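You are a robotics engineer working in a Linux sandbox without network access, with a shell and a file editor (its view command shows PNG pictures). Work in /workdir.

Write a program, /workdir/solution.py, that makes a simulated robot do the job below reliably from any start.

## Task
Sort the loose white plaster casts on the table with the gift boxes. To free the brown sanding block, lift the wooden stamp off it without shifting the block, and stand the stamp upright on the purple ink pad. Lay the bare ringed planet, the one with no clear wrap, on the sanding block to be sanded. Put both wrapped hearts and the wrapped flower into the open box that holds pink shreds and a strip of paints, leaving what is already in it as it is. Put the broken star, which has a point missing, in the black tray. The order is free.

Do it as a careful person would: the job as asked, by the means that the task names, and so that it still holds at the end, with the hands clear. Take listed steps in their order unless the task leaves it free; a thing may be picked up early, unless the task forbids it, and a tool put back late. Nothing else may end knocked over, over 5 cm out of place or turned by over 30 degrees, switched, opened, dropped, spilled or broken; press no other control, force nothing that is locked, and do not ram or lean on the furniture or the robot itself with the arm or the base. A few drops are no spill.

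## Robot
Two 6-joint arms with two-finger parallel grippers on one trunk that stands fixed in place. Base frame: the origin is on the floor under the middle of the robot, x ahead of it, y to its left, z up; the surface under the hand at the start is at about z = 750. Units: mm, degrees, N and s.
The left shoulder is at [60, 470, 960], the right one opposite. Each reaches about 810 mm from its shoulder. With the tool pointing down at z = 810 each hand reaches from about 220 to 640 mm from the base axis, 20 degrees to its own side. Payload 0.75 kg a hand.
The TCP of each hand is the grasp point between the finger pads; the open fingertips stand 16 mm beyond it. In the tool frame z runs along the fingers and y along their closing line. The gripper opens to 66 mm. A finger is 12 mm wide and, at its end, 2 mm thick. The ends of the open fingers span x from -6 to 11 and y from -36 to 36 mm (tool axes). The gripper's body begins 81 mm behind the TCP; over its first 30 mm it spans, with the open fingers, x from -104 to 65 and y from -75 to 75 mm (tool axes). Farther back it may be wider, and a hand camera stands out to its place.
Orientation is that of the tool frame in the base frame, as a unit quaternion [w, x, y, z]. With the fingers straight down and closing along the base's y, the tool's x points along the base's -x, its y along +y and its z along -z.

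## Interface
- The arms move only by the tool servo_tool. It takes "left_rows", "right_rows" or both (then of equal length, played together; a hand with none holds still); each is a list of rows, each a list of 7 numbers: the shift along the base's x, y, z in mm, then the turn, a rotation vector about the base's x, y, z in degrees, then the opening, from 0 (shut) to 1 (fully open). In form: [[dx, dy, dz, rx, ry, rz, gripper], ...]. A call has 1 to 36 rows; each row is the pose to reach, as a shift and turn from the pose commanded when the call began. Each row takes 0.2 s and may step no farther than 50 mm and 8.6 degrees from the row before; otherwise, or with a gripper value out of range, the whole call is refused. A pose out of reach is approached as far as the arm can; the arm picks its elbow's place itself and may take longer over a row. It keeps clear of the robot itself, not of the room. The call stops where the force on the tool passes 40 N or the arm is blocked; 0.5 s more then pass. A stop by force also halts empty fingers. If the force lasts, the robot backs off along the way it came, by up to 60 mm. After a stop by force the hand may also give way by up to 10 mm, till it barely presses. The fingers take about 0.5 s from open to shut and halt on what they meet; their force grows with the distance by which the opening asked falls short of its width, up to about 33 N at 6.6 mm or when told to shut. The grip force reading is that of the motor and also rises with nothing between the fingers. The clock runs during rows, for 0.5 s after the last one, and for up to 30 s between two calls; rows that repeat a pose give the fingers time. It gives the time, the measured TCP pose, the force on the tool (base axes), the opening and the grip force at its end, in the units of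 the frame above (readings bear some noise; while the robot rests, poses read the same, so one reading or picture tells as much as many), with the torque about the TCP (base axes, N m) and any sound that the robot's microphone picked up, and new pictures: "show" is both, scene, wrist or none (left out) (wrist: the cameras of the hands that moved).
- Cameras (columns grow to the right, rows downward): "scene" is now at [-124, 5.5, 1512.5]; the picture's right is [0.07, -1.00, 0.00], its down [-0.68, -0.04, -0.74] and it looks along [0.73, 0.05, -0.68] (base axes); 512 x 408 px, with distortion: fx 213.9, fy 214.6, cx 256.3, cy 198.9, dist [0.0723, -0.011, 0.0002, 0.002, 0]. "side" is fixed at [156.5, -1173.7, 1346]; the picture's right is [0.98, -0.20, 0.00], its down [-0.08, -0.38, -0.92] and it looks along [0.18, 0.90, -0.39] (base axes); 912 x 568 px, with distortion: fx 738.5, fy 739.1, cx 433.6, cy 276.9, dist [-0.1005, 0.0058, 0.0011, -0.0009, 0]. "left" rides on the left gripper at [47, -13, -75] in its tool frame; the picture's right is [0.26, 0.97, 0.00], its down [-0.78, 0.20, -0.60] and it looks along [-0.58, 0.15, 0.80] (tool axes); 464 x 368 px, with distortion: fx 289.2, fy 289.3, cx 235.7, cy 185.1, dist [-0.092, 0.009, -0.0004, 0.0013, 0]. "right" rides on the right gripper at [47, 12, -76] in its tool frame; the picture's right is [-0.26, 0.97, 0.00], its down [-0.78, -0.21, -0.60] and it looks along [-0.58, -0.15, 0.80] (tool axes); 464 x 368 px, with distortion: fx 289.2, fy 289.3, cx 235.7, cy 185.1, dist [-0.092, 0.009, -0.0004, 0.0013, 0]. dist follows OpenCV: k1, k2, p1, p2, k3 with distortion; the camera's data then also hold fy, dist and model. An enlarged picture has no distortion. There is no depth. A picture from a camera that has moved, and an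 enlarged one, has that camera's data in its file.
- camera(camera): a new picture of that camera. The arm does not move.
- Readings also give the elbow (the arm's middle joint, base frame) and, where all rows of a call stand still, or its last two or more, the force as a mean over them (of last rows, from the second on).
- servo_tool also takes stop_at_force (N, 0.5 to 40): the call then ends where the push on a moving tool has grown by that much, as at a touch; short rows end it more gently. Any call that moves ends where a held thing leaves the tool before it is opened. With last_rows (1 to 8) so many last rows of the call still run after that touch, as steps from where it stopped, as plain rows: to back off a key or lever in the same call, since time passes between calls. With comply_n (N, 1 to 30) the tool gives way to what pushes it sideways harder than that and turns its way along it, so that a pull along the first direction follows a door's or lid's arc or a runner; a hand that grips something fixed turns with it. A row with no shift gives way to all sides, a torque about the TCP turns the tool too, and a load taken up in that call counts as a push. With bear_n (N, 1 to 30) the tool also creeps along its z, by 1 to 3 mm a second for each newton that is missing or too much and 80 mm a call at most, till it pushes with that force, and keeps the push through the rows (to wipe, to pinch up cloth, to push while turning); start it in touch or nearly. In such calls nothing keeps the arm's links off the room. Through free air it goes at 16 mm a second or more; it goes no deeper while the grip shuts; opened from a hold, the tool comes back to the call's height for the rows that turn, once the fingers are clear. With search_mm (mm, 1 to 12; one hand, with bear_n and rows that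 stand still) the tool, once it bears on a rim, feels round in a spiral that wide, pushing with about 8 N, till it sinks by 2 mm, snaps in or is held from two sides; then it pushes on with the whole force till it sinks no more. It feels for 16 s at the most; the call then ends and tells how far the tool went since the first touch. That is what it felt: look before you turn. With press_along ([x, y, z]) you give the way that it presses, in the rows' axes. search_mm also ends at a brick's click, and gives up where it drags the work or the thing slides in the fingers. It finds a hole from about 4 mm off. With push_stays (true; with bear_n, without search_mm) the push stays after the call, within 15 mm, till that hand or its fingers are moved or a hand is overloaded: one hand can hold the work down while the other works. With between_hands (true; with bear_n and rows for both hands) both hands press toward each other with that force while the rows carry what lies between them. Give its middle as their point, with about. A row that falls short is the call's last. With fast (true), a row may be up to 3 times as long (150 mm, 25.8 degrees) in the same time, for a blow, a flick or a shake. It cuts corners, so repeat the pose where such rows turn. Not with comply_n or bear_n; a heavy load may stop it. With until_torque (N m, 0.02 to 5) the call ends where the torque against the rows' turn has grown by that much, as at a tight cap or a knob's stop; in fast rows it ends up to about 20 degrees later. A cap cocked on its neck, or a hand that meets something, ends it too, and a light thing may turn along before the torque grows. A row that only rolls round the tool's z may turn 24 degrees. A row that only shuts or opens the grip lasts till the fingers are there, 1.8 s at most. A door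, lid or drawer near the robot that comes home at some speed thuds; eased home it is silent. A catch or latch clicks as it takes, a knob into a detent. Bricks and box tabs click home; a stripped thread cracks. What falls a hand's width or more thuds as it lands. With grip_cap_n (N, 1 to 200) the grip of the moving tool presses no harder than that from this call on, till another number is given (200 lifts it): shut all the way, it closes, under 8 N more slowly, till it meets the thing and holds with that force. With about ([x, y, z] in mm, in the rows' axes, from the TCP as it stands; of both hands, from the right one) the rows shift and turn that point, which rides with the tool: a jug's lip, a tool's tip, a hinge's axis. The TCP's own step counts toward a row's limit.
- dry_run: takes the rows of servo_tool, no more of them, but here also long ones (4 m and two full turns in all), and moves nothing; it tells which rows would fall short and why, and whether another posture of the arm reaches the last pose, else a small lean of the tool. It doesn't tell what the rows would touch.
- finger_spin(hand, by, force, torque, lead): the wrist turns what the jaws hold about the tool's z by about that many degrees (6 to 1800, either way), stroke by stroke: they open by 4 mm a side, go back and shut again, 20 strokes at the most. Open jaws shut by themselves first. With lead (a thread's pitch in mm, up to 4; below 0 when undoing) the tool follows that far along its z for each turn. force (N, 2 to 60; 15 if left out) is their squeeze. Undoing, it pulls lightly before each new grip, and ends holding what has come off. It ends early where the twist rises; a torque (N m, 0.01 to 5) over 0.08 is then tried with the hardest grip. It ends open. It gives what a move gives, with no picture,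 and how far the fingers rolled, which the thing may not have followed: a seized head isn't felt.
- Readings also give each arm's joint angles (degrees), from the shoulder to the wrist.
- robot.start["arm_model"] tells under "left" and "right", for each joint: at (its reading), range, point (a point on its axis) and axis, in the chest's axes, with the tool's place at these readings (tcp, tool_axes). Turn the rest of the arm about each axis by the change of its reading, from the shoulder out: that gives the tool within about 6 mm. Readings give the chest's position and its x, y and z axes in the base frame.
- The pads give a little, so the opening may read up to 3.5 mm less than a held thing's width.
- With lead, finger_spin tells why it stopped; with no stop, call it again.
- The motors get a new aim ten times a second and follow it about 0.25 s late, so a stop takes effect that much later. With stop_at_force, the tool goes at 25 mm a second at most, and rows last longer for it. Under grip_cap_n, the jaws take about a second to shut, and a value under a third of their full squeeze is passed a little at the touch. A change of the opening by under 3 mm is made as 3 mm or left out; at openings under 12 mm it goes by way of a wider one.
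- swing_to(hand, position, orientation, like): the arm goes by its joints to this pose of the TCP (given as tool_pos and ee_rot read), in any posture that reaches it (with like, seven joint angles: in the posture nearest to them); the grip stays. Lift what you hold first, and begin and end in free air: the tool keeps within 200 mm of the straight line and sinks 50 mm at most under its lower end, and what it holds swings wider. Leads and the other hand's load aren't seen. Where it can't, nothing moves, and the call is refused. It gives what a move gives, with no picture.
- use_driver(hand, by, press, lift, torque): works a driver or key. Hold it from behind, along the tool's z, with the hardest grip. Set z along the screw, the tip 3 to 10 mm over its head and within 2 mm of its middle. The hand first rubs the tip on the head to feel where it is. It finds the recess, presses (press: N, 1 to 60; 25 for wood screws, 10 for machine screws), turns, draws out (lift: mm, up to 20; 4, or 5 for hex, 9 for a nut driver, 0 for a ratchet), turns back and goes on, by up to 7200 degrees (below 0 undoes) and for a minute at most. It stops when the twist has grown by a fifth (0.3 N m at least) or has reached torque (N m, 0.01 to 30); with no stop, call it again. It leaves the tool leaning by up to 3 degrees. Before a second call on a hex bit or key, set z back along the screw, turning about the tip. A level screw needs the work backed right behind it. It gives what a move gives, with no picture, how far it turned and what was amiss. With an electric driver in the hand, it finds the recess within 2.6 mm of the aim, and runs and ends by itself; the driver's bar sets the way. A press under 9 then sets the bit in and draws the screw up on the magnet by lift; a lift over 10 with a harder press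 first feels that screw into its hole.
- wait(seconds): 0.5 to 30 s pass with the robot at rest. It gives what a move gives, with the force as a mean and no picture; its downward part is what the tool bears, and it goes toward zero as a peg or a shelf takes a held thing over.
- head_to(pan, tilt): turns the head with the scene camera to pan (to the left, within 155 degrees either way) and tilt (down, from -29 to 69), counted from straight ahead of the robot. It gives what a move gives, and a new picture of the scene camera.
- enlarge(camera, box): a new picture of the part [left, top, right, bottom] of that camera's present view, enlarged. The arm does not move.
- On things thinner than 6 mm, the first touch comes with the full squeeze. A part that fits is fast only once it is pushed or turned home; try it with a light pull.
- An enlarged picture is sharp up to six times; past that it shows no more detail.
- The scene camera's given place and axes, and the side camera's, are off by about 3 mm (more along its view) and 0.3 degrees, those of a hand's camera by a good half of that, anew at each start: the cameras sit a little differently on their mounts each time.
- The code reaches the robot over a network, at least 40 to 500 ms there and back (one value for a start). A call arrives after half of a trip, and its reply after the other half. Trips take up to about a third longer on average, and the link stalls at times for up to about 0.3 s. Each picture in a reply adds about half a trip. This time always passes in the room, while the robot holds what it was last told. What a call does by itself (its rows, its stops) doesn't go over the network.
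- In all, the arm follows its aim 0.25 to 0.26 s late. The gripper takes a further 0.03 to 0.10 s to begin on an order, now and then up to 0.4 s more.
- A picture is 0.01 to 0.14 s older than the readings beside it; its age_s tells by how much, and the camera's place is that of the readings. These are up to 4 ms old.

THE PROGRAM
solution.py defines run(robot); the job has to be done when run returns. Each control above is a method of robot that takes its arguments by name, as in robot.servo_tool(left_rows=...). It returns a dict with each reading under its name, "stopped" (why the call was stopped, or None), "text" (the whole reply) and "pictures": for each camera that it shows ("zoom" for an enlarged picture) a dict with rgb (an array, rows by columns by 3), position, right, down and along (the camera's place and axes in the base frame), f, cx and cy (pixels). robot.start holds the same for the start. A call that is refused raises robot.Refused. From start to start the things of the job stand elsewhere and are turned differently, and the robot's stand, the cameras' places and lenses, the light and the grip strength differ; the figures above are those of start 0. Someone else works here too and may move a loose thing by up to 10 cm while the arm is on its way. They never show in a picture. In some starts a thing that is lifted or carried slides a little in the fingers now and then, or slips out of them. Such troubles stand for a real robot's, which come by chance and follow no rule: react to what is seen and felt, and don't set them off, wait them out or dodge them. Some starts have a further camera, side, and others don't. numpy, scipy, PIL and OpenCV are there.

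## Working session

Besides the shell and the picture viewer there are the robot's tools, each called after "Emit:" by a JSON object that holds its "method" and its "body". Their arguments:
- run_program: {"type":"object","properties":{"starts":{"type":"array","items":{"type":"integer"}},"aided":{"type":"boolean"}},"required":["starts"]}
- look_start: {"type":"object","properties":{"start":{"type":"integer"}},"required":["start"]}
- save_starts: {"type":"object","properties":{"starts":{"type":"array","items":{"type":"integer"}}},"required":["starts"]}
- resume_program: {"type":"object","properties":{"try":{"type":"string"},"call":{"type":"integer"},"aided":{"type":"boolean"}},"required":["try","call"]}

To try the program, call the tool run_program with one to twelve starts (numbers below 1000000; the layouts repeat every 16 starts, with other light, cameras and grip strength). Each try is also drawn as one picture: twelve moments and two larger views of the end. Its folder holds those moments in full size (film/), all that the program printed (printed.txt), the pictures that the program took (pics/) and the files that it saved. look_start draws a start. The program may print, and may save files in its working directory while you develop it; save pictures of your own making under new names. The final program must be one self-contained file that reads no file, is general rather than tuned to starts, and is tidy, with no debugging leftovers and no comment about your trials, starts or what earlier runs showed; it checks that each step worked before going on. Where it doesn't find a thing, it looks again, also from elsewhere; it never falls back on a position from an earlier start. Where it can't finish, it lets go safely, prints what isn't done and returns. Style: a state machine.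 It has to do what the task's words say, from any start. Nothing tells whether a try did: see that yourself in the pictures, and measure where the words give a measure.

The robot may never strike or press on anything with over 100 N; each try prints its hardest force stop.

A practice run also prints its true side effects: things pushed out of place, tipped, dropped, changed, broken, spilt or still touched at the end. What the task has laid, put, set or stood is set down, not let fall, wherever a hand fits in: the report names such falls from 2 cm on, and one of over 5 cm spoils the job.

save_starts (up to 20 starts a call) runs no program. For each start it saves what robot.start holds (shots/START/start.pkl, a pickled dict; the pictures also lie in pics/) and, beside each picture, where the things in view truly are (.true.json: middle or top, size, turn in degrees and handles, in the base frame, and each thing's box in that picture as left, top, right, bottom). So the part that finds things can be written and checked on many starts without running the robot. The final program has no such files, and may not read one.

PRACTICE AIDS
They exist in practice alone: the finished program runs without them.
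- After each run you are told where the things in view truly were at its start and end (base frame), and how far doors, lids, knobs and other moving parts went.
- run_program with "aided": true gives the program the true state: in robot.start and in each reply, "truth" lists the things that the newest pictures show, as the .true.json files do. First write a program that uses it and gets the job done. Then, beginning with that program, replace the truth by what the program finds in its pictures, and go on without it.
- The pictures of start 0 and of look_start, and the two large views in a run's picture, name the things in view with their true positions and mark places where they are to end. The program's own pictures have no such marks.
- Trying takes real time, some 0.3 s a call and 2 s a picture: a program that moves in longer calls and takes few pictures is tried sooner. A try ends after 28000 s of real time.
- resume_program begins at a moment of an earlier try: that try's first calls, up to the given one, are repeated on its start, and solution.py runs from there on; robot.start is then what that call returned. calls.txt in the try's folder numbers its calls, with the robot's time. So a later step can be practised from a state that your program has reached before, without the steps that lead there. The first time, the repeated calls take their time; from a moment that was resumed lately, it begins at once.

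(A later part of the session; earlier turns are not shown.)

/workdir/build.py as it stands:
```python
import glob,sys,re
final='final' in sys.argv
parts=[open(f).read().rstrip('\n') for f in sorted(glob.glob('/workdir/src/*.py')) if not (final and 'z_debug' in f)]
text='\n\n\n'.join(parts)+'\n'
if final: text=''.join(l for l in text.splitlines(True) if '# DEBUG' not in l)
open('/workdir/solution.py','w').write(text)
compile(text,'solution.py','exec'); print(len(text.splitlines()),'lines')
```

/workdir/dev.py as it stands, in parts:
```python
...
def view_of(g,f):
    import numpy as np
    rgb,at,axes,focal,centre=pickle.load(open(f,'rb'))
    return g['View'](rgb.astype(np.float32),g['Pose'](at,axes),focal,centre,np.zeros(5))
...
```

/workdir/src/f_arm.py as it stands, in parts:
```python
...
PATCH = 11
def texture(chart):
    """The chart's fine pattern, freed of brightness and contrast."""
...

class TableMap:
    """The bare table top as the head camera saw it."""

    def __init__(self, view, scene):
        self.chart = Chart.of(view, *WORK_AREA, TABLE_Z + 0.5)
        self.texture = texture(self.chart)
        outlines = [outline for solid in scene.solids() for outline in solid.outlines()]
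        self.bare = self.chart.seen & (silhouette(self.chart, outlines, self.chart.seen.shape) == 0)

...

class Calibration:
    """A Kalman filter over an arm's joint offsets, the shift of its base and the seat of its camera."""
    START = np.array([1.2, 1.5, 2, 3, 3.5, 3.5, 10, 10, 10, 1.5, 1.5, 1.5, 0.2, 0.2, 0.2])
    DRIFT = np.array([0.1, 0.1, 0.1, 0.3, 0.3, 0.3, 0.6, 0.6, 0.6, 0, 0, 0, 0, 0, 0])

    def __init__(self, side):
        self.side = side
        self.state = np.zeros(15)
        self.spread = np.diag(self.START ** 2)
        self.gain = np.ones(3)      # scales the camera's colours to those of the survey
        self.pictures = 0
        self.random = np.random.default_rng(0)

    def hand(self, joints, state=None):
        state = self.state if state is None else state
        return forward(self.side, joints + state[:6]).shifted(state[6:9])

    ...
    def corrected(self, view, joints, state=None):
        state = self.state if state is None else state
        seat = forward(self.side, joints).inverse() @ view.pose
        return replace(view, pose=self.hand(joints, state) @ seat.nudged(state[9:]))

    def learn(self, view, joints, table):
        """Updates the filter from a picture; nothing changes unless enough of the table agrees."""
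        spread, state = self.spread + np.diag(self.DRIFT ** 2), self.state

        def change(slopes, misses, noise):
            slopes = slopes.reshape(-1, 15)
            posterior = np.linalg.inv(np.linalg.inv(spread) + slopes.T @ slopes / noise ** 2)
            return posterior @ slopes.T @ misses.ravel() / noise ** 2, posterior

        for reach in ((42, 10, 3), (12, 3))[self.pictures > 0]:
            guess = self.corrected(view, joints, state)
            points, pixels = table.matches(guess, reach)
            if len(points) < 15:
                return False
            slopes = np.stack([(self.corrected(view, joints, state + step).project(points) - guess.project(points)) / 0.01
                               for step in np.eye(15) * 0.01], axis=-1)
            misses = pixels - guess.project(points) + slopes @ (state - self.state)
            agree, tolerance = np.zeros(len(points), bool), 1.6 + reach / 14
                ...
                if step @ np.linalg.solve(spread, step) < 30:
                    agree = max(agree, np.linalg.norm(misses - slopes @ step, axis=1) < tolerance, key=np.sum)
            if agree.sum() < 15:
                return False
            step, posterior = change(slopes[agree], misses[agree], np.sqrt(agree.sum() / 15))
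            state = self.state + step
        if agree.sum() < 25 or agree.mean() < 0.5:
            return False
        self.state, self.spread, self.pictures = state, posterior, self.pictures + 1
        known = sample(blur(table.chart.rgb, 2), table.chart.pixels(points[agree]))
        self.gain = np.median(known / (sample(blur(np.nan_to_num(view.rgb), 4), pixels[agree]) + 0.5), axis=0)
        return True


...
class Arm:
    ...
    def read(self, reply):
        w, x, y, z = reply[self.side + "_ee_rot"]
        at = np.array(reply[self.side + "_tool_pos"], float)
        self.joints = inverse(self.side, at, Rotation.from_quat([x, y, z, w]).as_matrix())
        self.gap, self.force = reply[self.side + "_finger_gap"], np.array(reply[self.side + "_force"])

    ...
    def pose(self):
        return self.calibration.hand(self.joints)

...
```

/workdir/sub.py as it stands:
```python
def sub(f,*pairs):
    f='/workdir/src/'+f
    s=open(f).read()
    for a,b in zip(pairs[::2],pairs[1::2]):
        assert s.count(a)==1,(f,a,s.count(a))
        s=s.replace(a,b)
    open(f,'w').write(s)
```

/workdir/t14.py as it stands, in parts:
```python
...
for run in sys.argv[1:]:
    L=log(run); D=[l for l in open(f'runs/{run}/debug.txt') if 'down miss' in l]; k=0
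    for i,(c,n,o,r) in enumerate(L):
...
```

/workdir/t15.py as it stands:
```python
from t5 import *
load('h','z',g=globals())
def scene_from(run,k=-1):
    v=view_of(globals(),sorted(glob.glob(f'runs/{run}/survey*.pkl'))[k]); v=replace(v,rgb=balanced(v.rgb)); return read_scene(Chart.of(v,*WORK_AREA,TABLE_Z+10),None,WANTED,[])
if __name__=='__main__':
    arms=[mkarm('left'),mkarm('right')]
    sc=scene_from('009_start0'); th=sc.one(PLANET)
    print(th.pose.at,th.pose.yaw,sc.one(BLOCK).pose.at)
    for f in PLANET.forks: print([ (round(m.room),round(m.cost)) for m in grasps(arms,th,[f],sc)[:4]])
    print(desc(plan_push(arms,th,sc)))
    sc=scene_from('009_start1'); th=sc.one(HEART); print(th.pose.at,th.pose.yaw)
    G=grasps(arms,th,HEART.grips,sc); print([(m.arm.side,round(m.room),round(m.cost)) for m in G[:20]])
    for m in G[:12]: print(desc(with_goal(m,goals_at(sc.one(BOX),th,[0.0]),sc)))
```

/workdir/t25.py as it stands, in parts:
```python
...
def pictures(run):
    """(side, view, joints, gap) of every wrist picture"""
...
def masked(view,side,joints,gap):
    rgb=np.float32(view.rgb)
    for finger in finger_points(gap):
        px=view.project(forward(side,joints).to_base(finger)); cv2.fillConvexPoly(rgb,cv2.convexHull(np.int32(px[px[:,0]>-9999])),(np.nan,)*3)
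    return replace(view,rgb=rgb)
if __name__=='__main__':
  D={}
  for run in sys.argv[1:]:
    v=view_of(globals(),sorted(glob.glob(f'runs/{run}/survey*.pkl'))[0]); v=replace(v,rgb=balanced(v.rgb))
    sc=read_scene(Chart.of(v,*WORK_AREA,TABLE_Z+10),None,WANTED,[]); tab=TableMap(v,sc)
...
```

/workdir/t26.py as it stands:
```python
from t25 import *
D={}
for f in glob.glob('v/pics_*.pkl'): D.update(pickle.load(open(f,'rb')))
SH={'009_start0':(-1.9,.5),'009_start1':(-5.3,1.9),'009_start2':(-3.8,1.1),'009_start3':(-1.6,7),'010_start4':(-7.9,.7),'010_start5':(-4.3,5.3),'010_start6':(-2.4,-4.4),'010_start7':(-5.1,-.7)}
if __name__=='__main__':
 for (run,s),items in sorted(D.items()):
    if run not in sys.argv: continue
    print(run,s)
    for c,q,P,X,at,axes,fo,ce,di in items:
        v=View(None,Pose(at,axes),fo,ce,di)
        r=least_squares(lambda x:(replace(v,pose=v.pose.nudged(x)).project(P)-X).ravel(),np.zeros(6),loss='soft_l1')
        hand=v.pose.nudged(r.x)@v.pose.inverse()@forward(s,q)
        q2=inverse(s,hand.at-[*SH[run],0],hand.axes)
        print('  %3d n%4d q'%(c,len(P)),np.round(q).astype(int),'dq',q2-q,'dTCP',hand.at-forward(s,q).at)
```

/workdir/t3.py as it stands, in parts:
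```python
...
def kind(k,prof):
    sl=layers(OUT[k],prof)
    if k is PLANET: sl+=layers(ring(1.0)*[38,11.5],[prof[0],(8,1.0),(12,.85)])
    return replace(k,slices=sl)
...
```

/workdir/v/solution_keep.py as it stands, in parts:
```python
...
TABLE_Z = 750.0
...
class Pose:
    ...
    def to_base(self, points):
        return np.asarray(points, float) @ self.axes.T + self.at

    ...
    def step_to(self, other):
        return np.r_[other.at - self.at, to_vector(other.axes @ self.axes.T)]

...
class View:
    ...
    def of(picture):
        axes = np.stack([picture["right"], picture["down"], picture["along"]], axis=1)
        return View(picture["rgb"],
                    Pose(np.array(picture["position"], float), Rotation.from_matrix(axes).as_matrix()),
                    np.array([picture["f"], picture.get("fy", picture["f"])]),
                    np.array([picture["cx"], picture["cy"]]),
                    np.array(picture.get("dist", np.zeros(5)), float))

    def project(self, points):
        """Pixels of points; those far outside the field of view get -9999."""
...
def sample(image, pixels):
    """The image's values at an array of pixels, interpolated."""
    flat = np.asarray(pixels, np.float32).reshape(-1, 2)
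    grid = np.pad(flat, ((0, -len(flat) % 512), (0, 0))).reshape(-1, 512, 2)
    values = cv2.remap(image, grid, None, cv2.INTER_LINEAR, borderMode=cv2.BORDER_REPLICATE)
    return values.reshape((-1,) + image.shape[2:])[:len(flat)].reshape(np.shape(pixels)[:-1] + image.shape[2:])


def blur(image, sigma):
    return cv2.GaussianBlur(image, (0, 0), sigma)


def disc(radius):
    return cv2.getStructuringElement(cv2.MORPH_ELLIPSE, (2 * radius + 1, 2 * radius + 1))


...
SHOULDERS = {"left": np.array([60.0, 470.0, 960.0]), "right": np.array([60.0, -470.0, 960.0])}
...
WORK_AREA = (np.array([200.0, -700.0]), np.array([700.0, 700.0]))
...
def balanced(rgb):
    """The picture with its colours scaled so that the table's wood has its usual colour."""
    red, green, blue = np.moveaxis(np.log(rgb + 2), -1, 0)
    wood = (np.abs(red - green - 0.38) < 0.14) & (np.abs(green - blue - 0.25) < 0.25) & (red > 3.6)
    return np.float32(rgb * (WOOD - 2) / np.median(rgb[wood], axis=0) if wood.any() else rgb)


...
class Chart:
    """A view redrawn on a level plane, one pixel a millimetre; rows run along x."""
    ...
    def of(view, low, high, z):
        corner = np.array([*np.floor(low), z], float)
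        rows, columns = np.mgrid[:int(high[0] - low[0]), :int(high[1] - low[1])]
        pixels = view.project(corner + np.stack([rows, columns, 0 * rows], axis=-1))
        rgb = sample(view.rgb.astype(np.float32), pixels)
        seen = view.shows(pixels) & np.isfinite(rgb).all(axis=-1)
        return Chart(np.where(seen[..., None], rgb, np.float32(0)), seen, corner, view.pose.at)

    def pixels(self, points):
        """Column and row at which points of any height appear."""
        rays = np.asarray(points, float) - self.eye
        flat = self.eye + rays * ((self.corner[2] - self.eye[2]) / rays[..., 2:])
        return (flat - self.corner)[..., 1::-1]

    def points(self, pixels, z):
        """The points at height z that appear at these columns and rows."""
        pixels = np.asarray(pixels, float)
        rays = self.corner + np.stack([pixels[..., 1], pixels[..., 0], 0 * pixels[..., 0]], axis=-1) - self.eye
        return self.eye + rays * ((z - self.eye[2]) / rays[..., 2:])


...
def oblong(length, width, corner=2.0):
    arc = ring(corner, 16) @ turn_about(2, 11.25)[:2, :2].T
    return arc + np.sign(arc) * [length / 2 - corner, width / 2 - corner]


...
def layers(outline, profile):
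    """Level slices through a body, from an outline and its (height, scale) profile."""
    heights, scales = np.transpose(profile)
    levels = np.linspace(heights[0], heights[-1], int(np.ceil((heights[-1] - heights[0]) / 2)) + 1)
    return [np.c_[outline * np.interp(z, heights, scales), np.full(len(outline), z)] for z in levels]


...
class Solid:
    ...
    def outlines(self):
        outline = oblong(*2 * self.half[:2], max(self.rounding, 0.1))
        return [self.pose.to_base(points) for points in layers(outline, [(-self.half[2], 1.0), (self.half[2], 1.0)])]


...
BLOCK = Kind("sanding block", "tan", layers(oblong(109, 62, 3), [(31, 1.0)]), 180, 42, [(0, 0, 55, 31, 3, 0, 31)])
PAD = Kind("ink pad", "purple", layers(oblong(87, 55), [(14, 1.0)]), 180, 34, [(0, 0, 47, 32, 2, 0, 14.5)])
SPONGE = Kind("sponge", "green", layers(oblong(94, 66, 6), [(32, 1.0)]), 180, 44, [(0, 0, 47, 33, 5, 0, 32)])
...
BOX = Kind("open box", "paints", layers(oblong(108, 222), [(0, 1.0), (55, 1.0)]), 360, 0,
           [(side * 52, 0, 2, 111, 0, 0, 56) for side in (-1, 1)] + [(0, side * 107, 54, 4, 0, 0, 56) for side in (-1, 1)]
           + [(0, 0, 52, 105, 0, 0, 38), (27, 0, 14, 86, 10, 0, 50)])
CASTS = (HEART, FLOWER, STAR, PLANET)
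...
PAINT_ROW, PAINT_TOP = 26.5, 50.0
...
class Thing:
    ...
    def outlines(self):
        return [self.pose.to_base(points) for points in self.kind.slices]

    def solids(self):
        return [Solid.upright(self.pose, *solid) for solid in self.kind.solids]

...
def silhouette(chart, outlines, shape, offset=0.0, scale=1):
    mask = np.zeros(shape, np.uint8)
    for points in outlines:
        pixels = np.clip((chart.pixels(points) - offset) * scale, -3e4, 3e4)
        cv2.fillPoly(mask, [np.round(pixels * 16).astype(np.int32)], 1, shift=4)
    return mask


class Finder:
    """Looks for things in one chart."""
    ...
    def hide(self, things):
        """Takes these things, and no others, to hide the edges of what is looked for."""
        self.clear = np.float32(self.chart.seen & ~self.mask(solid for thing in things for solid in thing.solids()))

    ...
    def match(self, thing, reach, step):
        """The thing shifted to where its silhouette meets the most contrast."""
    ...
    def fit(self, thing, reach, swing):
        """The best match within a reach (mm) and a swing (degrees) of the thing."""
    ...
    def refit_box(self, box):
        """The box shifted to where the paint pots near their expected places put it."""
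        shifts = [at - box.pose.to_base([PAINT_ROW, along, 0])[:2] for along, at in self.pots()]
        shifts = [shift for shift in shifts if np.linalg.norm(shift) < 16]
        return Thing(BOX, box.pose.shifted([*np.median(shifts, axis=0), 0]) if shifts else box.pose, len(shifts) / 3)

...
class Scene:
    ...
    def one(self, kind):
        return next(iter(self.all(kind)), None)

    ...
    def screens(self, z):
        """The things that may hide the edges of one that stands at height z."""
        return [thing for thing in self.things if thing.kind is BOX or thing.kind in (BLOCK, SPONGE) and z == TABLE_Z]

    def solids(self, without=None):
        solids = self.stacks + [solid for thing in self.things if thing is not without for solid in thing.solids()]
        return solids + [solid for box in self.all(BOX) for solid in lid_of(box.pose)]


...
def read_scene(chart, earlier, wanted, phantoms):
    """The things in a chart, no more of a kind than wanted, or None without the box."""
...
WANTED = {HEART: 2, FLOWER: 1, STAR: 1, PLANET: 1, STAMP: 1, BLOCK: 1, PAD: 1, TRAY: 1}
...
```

```bash
cd /workdir; python3 build.py; grep -v scene runs/015_start7/debug.txt | sed 's/  */ /g' | cut -c1-140; python3 t25.py 015_start7 015_start5; sed -i "s/^SH={/SH={'015_start7':(-5.1,-.7),'015_start5':(-4.3,5.3),/" t26.py; python3 t26.py 015_start7 015_start5 | sed 's/  */ /g'
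```

```text
1566 lines
left 4 240 0 -5 learnt 1 [-3.9 6.5 4.7 1.9 -0.3 -1.5] [-0.2 -0.4 0.1 2. 0.9 0.5 -3.2 0.1 2.4]
left -21 240 -50 10 learnt 1 [-1.2 -3.6 -3.5 0.7 -0.5 -0.1] [-0.3 -0.8 0.1 3.1 1.1 -0.2 -4.7 -5.5 -3.2]
left -12 240 70 5 learnt 1 [-0.4 -4.5 -0.2 0.2 -0.5 0.2] [-0.6 -0.5 0.2 3.6 0.4 -1. -6.4 -9.3 -1. ]
left -20 330 -90 0 learnt 1 [ 1. -0.1 -0.2 0.2 -0. 0. ] [-0.9 -0.3 0.1 3.8 0.3 -1.4 -5.6 -8.2 -0.5]
left -20 300 0 25 learnt 1 [ 0.1 0.3 -0.2 0.2 0.1 -0. ] [-0.8 -0.3 0.1 3.9 0.5 -1.3 -5.5 -8.6 -0.6]
left -20 280 90 25 learnt 1 [ 0.2 -1.2 0.6 0. 0.2 -0. ] [-0.8 -0.3 -0.1 3.7 0.8 -1.1 -5.2 -9.5 -0.6]
left -20 280 90 -25 learnt 1 [ 0.1 1.7 -0.3 0.4 0. 0.7] [ -0.5 -0.1 0.3 3.8 -0. -1.2 -5.2 -10.3 2.4]
left -20 280 -90 25 learnt 1 [-0.4 0.5 -0.1 0. 0.2 -0.2] [-0.6 0.1 0.2 3.9 0.2 -1.2 -5.4 -9.7 2.6]
left -20 280 -90 -25 learnt 1 [-0.4 -0.9 -1.3 -0.2 -0. -0. ] [-0.6 0.3 0.1 3.8 0. -1.2 -6.3 -9.3 2.1]
left -20 90 100 0 learnt 1 [-2.1 0.1 0.8 -0.1 0.4 -0.9] [-1. 0.2 0. 3.4 0.4 -0.6 -4.9 -6.9 1.8]
left -20 0 80 0 learnt 0 [0. 0. 0. 0. 0. 0.] [-1. 0.2 0. 3.4 0.4 -0.6 -4.9 -6.9 1.8]
left -20 -60 90 10 learnt 0 [0. 0. 0. 0. 0. 0.] [-1. 0.2 0. 3.4 0.4 -0.6 -4.9 -6.9 1.8]
right 4 -520 0 -5 learnt 1 [ 2.5 -5.7 1.8 -5.1 0. 7.5] [ 1.1 0.1 -0.2 -5.9 0.4 -4. 1.2 7.4 0.9]
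right -21 -520 50 10 learnt 1 [-0.6 0.2 -0.2 -0.1 0.1 0. ] [ 1.2 0.1 -0. -6. 0.4 -3.9 1.5 7.4 1.4]
right -12 -520 -70 5 learnt 1 [-0.5 -0.3 0.1 -0.2 0.1 0.1] [ 1.2 0.1 0. -6.2 0.4 -3.8 1.3 7.9 1.8]
right 200 -640 -90 0 learnt 1 [ 1.7 3.1 -0.1 0. -0.2 0.1] [ 1.9 0.1 0.1 -6.2 0. -3.2 1.3 4.8 2.3]
right 230 -620 180 -25 learnt 1 [-0.5 -0.3 -0.4 0. 0. -0. ] [ 1.8 0.1 0.2 -6.2 0. -3.3 1.1 4.8 2.2]
right 230 -620 0 28 learnt 1 [-0. 0.3 0.5 -0. -0.1 0. ] [ 1.9 0.1 0.2 -6.2 0. -3.3 1. 4.9 2.3]
right 40 -560 0 -28 learnt 1 [ 0.4 -0. -0.6 -0. -0. -0.2] [ 1.8 0.1 0.2 -6.1 0. -3.2 1.2 5. 1.7]
skip right 40 -560 180 -25
right 40 -560 90 25 learnt 1 [ 0.5 0.5 0.4 0. -0.1 0.1] [ 1.8 0.1 0.1 -6.1 0.1 -3.3 1.3 5.3 1.5]
right 40 -560 -90 25 learnt 1 [-0.4 -1.5 -0.5 -0.2 0.1 -0.3] [ 1.7 0. -0. -6.1 0.5 -3.2 1.4 4.9 -0. ]
right 40 -560 90 -25 learnt 1 [-0.1 0.1 -0.2 -0. 0.1 -0.1] [ 1.7 0.1 -0.1 -6.1 0.5 -3.2 1.5 5.1 -0.1]
right 40 -560 -90 -25 learnt 1 [ 1.1 -1. 1.3 -0.1 -0.4 0.1] [ 1.7 0. -0.2 -6. 0.5 -3.4 1.5 4.6 0.2]
right -15 -300 -100 0 learnt 0 [0. 0. 0. 0. 0. 0.] [ 1.7 0. -0.2 -6. 0.5 -3.4 1.5 4.6 0.2]
right -15 -200 -80 0 learnt 0 [0. 0. 0. 0. 0. 0.] [ 1.7 0. -0.2 -6. 0.5 -3.4 1.5 4.6 0.2]
right -15 -160 -90 -15 learnt 1 [-7.7 2.5 -0.4 0.4 0.7 0.1] [ 2.2 0.5 -0.8 -5.3 0.7 -3.1 -2.3 1.3 -0. ]
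right -15 0 90 25 learnt 0 [0. 0. 0. 0. 0. 0.] [ 2.2 0.5 -0.8 -5.3 0.7 -3.1 -2.3 1.3 -0. ]
skip right -15 120 70 28
015_start5 left
 16 n 150 q [-32 -9 125 -3 69 -31] dq [ 0.9 0.4 0.3 -1.6 -1.3 3.1] dTCP [-2.1 3.2 -3.5]
 18 n 160 q [-32 -14 137 -3 48 19] dq [ 0.6 1.7 -1.4 -1.6 0.2 2.4] dTCP [ 0.9 0.7 -0.9]
 20 n 214 q [ -38 -6 131 7 57 -113] dq [ 1.1 0.5 -0.2 -1.9 -0.3 3.2] dTCP [-3.5 4.4 -2.1]
 22 n 227 q [-16 -15 138 2 57 72] dq [-0.2 1.4 -1.3 -1.6 0.3 1.7] dTCP [-0.4 -1.6 0.1]
 24 n 309 q [-35 -27 152 26 37 -55] dq [ 1.9 1.4 -1. -3. -0.6 4.9] dTCP [-0.5 4.4 -1.7]
 26 n 142 q [ -42 -1 128 21 72 -144] dq [ 1.2 1.1 -1.4 -2.3 0.8 3.6] dTCP [-3.7 2.4 -1.1]
 28 n 91 q [ -8 -15 142 -30 53 -80] dq [ 1.1 2.6 -2.3 -1.3 1.8 1.9] dTCP [4.5 3.7 1.6]
 31 n 120 q [ -8 -14 142 -30 53 101] dq [-0.7 0.8 -1. -1.1 -0.4 0.4] dTCP [ 1.8 -0.8 2.3]
 33 n 163 q [-42 -1 128 21 72 36] dq [ 1.1 1.6 -1.6 -2. 0.2 3.8] dTCP [-1.8 1.1 -3.3]
 36 n 70 q [ -54 5 104 2 70 -156] dq [ 1. 2.5 -2.2 -1.9 1.3 2.8] dTCP [-0.3 0.2 -5.9]
015_start5 right
 43 n1123 q [ 8 -17 132 1 70 7] dq [ 0.5 -0.1 0.6 0.3 -1.6 -0.5] dTCP [-2.7 8.5 -2.7]
 45 n 340 q [ 0 -21 143 9 52 -55] dq [ 1. -0.1 1. -0.3 -2.3 0.2] dTCP [-3. 7.7 -3.6]
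 47 n 342 q [ 11 -15 141 -6 55 85] dq [ 0.6 0.3 0.4 0.4 -1.9 -0.2] dTCP [-1.3 9.9 -2.7]
 49 n 533 q [-13 20 94 0 67 78] dq [ 0.8 -0.8 2.4 -0.4 -3. 0.1] dTCP [-5.3 10.3 -5.3]
 51 n 751 q [-12 12 109 9 36 163] dq [ 0.5 -0.9 2.6 0.1 -3.5 -0.8] dTCP [-7.1 8.3 -2.7]
 53 n 480 q [-12 11 111 12 31 -20] dq [ 0.5 -0.9 1.6 -0. -1.6 -0.3] dTCP [-7.4 8.9 -0. ]
 55 n 508 q [ -3 10 113 -1 86 -2] dq [ 0.5 -0.1 1.1 0.2 -2.1 -0.5] dTCP [-4.2 8.3 -6.3]
 57 n 152 q [ -21 -3 129 26 66 -124] dq [ 0.8 -1.1 2.1 -0.1 -3.2 -0.4] dTCP [-6. 7.4 -5.7]
 60 n 361 q [ 14 -5 131 -27 64 120] dq [ 0.8 0.5 0.5 0.1 -1.9 0.3] dTCP [-1.9 11.2 -5.3]
 62 n 592 q [ 14 -5 131 -27 65 -60] dq [ 1. 0. 1. -0.3 -1.8 0.5] dTCP [-3.8 10.2 -4.8]
 65 n 338 q [-21 -3 129 26 67 57] dq [ 0.6 0.4 0.5 0.1 -1.9 -0.3] dTCP [-1.8 6.1 -4.9]
 67 n 28 q [ 47 -1 112 0 71 148] dq [ 0.3 1.2 -0.9 0.3 -1.3 0.4] dTCP [ 0.1 13.9 -2.6]
 69 n 55 q [ 57 13 94 0 75 137] dq [ 0.9 0.1 0.4 0.3 -2.4 0.1] dTCP [-7.3 14.5 -3.2]
 71 n 40 q [ 55 13 99 10 57 141] dq [ 1.1 1.7 -1.7 0.1 -1.3 0.7] dTCP [-4.9 19.9 -3.2]
015_start7 left
 16 n 161 q [-24 6 107 -2 72 -24] dq [-0.7 -1.1 0.9 2.7 0. -0.3] dTCP [-7.2 5.5 2.9]
 18 n 194 q [-24 -1 125 -8 46 28] dq [-2. -0.1 0.2 4.4 -0. -2.9] dTCP [-7. -0.2 -1.2]
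 20 n 212 q [ -28 6 117 3 57 -101] dq [-2.8 0.1 -0.1 4.2 0.2 -3.7] dTCP [-6.7 -4.9 0.7]
 22 n 172 q [ -9 -1 124 -4 57 81] dq [-1.9 0.3 -0.6 4. 0.7 -2.5] dTCP [-4.1 0.7 1.1]
 24 n 396 q [-20 -12 140 14 30 -33] dq [-2.5 0. -0. 4.9 0.9 -3.8] dTCP [-6.6 -4.6 0.8]
 26 n 126 q [ -31 9 115 18 71 -130] dq [-2.6 0.6 -1.2 3.1 1.6 -2.3] dTCP [-1.7 -7.1 5.4]
 28 n 61 q [ -3 0 127 -34 55 -74] dq [-1.4 3.1 -5.9 4.7 6.6 -5.9] dTCP [-0.5 -3.3 5.4]
 31 n 83 q [ -3 0 126 -35 55 106] dq [-1.5 0.8 -1.2 4.1 1.1 -2.4] dTCP [-7.8 0.3 -3.5]
 33 n 164 q [-31 9 115 19 71 49] dq [-2. 0.5 -0.9 3.8 1.1 -2.5] dTCP [ 0.8 -2.7 5.2]
 36 n 32 q [ -44 14 92 -4 73 -143] dq [-1.5 3.5 -4.8 3.1 3.6 -1.5] dTCP [ 1.5 -8.1 -2.6]
015_start7 right
 43 n 951 q [ 5 0 114 1 71 5] dq [ 2.7 1.3 -1.7 -6.1 0.8 -2.4] dTCP [ 2.3 -4.7 1.1]
 45 n 315 q [ -2 -7 132 16 50 -53] dq [ 3.1 1.2 -1.6 -6.5 0.7 -1.6] dTCP [-2.5 -1. -1.9]
 47 n 287 q [ 6 -2 127 0 54 84] dq [ 2.9 1.3 -1.6 -6.6 0.9 -1.8] dTCP [ 1.8 -3.2 0.6]
 49 n 532 q [-12 37 65 6 77 83] dq [ 2.7 0.8 -1.6 -6.4 0.8 -2.5] dTCP [-1.9 1.5 -0.5]
 51 n 727 q [-11 27 87 12 41 170] dq [ 2.6 0.7 -1.3 -6.7 0.8 -2.1] dTCP [-1.9 9.2 -2.5]
 53 n 170 q [-12 26 89 14 37 -11] dq [ 2.5 0.7 -1.5 -6.6 0.9 -2.4] dTCP [-0.8 10. -1.2]
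 55 n 433 q [-4 25 92 5 91 1] dq [ 2.5 1.3 -2.1 -5.7 1.2 -2.6] dTCP [ 0.2 -5.2 -0.1]
 57 n 122 q [ -18 11 112 33 66 -115] dq [ 3.4 0.6 -1.5 -6.3 0.5 -1.4] dTCP [-7.9 3.6 -5.7]
 60 n 323 q [ 9 10 114 -21 64 118] dq [ 2.7 1.3 -1.5 -6.5 1.1 -2.2] dTCP [ 7.3 -1.3 5.7]
 62 n 573 q [ 9 9 114 -21 64 -63] dq [ 2.6 1.5 -2.1 -5.9 1.5 -2.7] dTCP [ 8.3 -0.1 6.4]
 65 n 284 q [-18 11 112 32 67 65] dq [ 2.6 0.7 -1.3 -5.9 0.4 -2.5] dTCP [-8.5 -0.1 -6.5]
 69 n 40 q [ 47 21 82 6 76 132] dq [ 3.8 -2.8 3.2 -7.2 -2.9 -1.5] dTCP [-13.2 -0.7 4.8]
 71 n 42 q [ 46 21 88 18 60 137] dq [ 2.1 -0.8 0.7 -5.2 -0.7 -3.6] dTCP [-9. -1.7 -0.2]
```

```bash
cd /workdir; python3 - <<'E'
import re
s=open('src/f_arm.py').read()
a=s.index('class TableMap:'); b=s.index('class Calibration:')
s=s[:a]+'''class Surface:
    """A level surface as the head camera saw it: the table, or the top of a thing with the given outline."""

    def __init__(self, view, solids, outline=None):
        if outline is None:
            self.chart = Chart.of(view, *WORK_AREA, TABLE_Z + 0.5)
        else:
            self.chart = Chart.of(view, outline.min(axis=0)[:2] - 60, outline.max(axis=0)[:2] + 60, outline[0, 2])
        z, shape = self.chart.corner[2], self.chart.seen.shape
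        higher = [points for solid in solids for points in solid.outlines() if points[0, 2] > z + (outline is not None)]
        self.bare = cv2.erode(np.uint8(self.chart.seen & (silhouette(self.chart, higher, shape) == 0)), disc(6))
        if outline is not None:
            self.bare &= silhouette(self.chart, [outline], shape)
        self.texture = texture(self.chart)

    def matches(self, view, reach):
        """Points of the surface, each with the point that seems to lie there in the view, sought within a reach."""
        corner, size = self.chart.corner, np.array(self.bare.shape)
        first = np.clip(view.pose.at[:2] - 260 - corner[:2], 0, size - 100).astype(int)
        last = np.minimum(first + 520, size)
        chart = Chart.of(view, corner[:2] + first, corner[:2] + last, corner[2])
        window = np.s_[first[0]:last[0], first[1]:last[1]]
        mine, known, wide = texture(chart), self.texture[window], PATCH + reach
        usable = cv2.erode(np.uint8(chart.seen), disc(PATCH + 3)) & self.bare[window]
        for i, j in np.argwhere(usable[wide:-wide:7, wide:-wide:7]) * 7 + wide:
            scores = cv2.matchTemplate(known[i - wide:i + wide + 1, j - wide:j + wide + 1],
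                                       mine[i - PATCH:i + PATCH + 1, j - PATCH:j + PATCH + 1], cv2.TM_CCOEFF_NORMED)
            a, b = np.unravel_index(scores.argmax(), scores.shape)
            if scores[a, b] > 0.6 and 0 < min(a, b) and max(a, b) < 2 * reach:
                before, after = scores[[a - 1, a], [b, b - 1]], scores[[a + 1, a], [b, b + 1]]
                peak = np.array([a, b]) - reach + 0.5 * (before - after) / (before + after - 2 * scores[a, b] - 1e-6)
                yield chart.corner + [i + peak[0], j + peak[1], 0], chart.corner + [i, j, 0]


class TableMap:
    """The surfaces by which a hand's camera tells where it is."""

    def __init__(self, view, scene):
        self.view, solids = replace(view, rgb=blur(view.rgb, 3)), scene.solids()
        tops = [thing.outlines()[-1] for thing in scene.things if thing.kind in (BLOCK, PAD, SPONGE)]
        tops.append(scene.one(BOX).pose.to_base(layers(oblong(24, 166) + [PAINT_ROW, 0], [(PAINT_TOP, 1.0)])[0]))
        self.surfaces = [Surface(view, solids, outline) for outline in [None] + tops]

    def matches(self, view, reach):
        """Points on the surfaces and the pixels at which the view shows them."""
        pairs = np.reshape([pair for surface in self.surfaces for pair in surface.matches(view, reach)], (-1, 2, 3))
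        return pairs[:, 0], view.project(pairs[:, 1])

    def colours(self, points):
        return sample(self.view.rgb, self.view.project(points))


'''+s[b:]
open('src/f_arm.py','w').write(s)
from sub import sub
sub('f_arm.py','START = np.array([1.2, 1.5, 2, 3, 3.5, 3.5, 10, 10, 10,','START = np.array([2, 1.5, 2, 4, 3, 3, 6, 6, 3,',
'0.3, 0.3, 0.3, 0.6, 0.6, 0.6, 0','0.3, 0.3, 0.3, 0.4, 0.4, 0.4, 0',
'''        self.gain = np.ones(3)      # scales the camera's colours to those of the survey
        self.pictures = 0
''','''        self.gains = []     # for each picture learnt from, what scales its colours to those of the survey
''',
'((42, 10, 3), (12, 3))[self.pictures > 0]','(18, 3) if self.gains else (42, 10, 3)',
'''        self.state, self.spread, self.pictures = state, posterior, self.pictures + 1
        known = sample(blur(table.chart.rgb, 2), table.chart.pixels(points[agree]))
        self.gain = np.median(known / (sample(blur(np.nan_to_num(view.rgb), 4), pixels[agree]) + 0.5), axis=0)
''','''        self.state, self.spread = state, posterior
        mine = sample(blur(np.nan_to_num(view.rgb), 4), pixels[agree])
        self.gains.append(np.median(np.nan_to_num(table.colours(points[agree])) / (mine + 0.5), axis=0))
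        self.last = len(points), agree.sum()  # DEBUG
''')
E
cat > t27.py <<'E'
from t25 import *
import re
def replay(run,verbose=True):
    L=log(run); sc_calls=[c for c,n,o,r in L if n=='camera' and o['camera']=='scene']
    files=sorted(glob.glob(f'runs/{run}/survey*.pkl')); looks={}
    for l in open(f'runs/{run}/debug.txt'):
        m=re.match(r'  look (.*) shift (.*) turn.*score (\S+).*call (\d+)',l)
        if m: looks[int(m[4])]=m
    cal={s:Calibration(s) for s in SHOULDERS}; cur=None; seen=[]; sc=None
    for s,view,q,gap,c in pictures(run):
        if any(s==s2 and np.abs(q-q2).max()<4 for s2,q2 in seen): continue
        if c>40 and c not in looks and not run.startswith('015'): continue
        seen.append((s,q))
        k=max(i for i,x in enumerate(sc_calls) if x<c)
        if k!=cur:
            v=view_of(globals(),files[k]); v=replace(v,rgb=balanced(v.rgb)); cur=k
            sc=read_scene(Chart.of(v,*WORK_AREA,TABLE_Z+10),sc,WANTED,[]); tab=TableMap(v,sc)
        yield s,masked(view,s,q,gap),q,gap,c,cal[s],sc,tab,looks.get(c)
if __name__=='__main__':
  for run in sys.argv[1:]:
    print('==',run)
    for s,view,q,gap,c,cal,sc,tab,m in replay(run):
        before=cal.hand(q); t0=time.time(); ok=cal.learn(view,q,tab); dt=time.time()-t0
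        dy=cal.hand(q).at[1]-sc.one(BOX).pose.at[1]
        if not -300<dy<120: continue
        out='%3d %s dy%4.0f %s %s'%(c,s[0],dy,'%3d/%3d'%cal.last[::-1] if ok else '  no   ',before.step_to(cal.hand(q))[:3])
        if ok: out+=' g%.2f/%.2f'%(cal.gains[-1][1],np.median(cal.gains,axis=0)[1])
        if m:
            th=min((t for t in sc.things if t.kind.name==m[1]),key=lambda t:np.linalg.norm(t.pose.at-cal.hand(q).at))
            g=cal.corrected(replace(view,rgb=view.rgb*np.median(cal.gains,axis=0)),q); z=th.kind.slices[len(th.kind.slices)//2][0,2]
            f=Finder(Chart.of(g,th.pose.at[:2]-130,th.pose.at[:2]+130,th.pose.at[2]+z)); f.hide(sc.screens(th.pose.at[2]) if th.kind in CASTS else [])
            fo=f.refit_box(th) if th.kind is BOX else f.fit(th,14,16)
            out+=' %s was %s %s now %s %.2f'%(m[1][-5:],m[2],m[3],(fo.pose.at-th.pose.at)[:2],fo.score)
        print(re.sub(' +',' ',out))
E
(python3 t27.py 009_start0 009_start1 009_start2 009_start3 015_start5 > v/a.txt 2>&1 & python3 t27.py 010_start4 010_start5 010_start6 010_start7 015_start7 > v/b.txt 2>&1; wait); cat v/a.txt v/b.txt
```

```text
== 009_start0
104 l dy-196 no [0. 0. 0.] heart was [-3.5 8. ] 0.68 now [3. 2.5] 0.68
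158 r dy-255 no [0. 0. 0.] k pad was [1.5 0.5] 0.41 now [-1. 0.5] 0.43
== 009_start1
 54 r dy-251 no [0. 0. 0.] k pad was [0. 0.] 0.36 now [-2. -0.5] 0.43
== 009_start2
 50 r dy-197 54/ 91 [ 3.9 -1. 1.8] g1.05/0.73 heart was [-3. -1.] 0.79 now [ 1.5 -0.5] 0.74
 99 r dy-254 52/ 73 [ 0.5 -0.7 -0.9] g0.89/0.78 k pad was [-0.5 -0.5] 0.41 now [ 3. -2.] 0.33
== 009_start3
== 015_start5
 36 l dy 90 68/ 74 [ 0.7 -0.3 0. ] g0.68/0.82
 38 l dy 0 no [0. 0. 0.]
 40 l dy -59 no [0. 0. 0.]
 69 r dy-202 97/129 [ 1.2 -0.8 0.1] g0.96/0.87
 71 r dy-163 80/126 [-0.4 -0.2 1. ] g0.97/0.88
 74 r dy -3 no [0. 0. 0.]
== 010_start4
 31 r dy-209 no [0. 0. 0.] heart was [ 4.5 -7.5] 0.63 now [ 4. -7.5] 0.70
 51 r dy-259 no [0. 0. 0.] k pad was [ 1.5 -4. ] 0.47 now [ 0.5 -3.5] 0.46
170 l dy 59 no [0. 0. 0.] n box was [7.3 6.9] 0.67 now [7.2 6.8] 0.67
190 l dy 63 no [0. 0. 0.] n box was [-2.8 3.8] 0.67 now [-2.1 3.2] 0.67
210 l dy -58 no [0. 0. 0.] n box was [0. 0.] 0.00 now [0. 0.] 0.00
== 010_start5
 32 r dy-185 40/ 65 [4.5 0.1 0.2] g1.05/0.90 heart was [0. 0.5] 0.77 now [ 2. -0.5] 0.78
 53 r dy-249 53/ 67 [-0.6 -0.3 -1.6] g0.95/0.90 k pad was [ 0. -4.5] 0.59 now [-2. -2.5] 0.45
199 l dy 61 no [0. 0. 0.] n box was [-2.6 3.2] 0.33 now [-0.7 3.1] 0.33
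219 l dy 59 no [0. 0. 0.] n box was [3.2 4. ] 0.67 now [4.2 3.5] 0.67
272 l dy -54 no [0. 0. 0.] n box was [ 0.7 -1.9] 1.00 now [ 2.3 -1.8] 1.00
== 010_start6
 36 r dy-252 no [0. 0. 0.] k pad was [5.5 0.5] 0.44 now [4. 0.5] 0.40
 38 r dy-252 no [0. 0. 0.]
 49 l dy-191 59/ 89 [1.4 1.5 0.4] g0.72/0.72 heart was [-5.5 -3. ] 0.34 now [1. 2.] 0.71
== 010_start7
 32 r dy-189 31/ 47 [-0.9 -0.1 -2.6] g0.82/0.81 heart was [ 7.5 -0.5] 0.72 now [-1. -0.5] 0.77
 48 r dy-202 38/ 57 [ 0.7 -1.2 0. ] g0.80/0.80 heart was [8.5 0.5] 0.57 now [-0.5 -2.5] 0.72
 54 r dy 51 no [0. 0. 0.] n box was [0. 0.] 0.00 now [-0.1 4.1] 0.33
 69 r dy-203 44/ 57 [-0.2 -0.3 0.4] g0.85/0.81 heart was [8. 0.5] 0.56 now [-1. -2.] 0.68
== 015_start7
 36 l dy 87 31/ 43 [-0.8 -0.2 0.6] g0.92/0.97
 38 l dy 0 no [0. 0. 0.]
 40 l dy -59 no [0. 0. 0.]
 67 r dy-299 45/ 55 [-3.9 1.2 0.8] g0.86/0.74
 69 r dy-200 115/144 [1.4 0.1 0. ] g0.84/0.75
 71 r dy-158 82/124 [1.1 0.2 0.8] g0.86/0.75
 74 r dy -0 no [0. 0. 0.]
```

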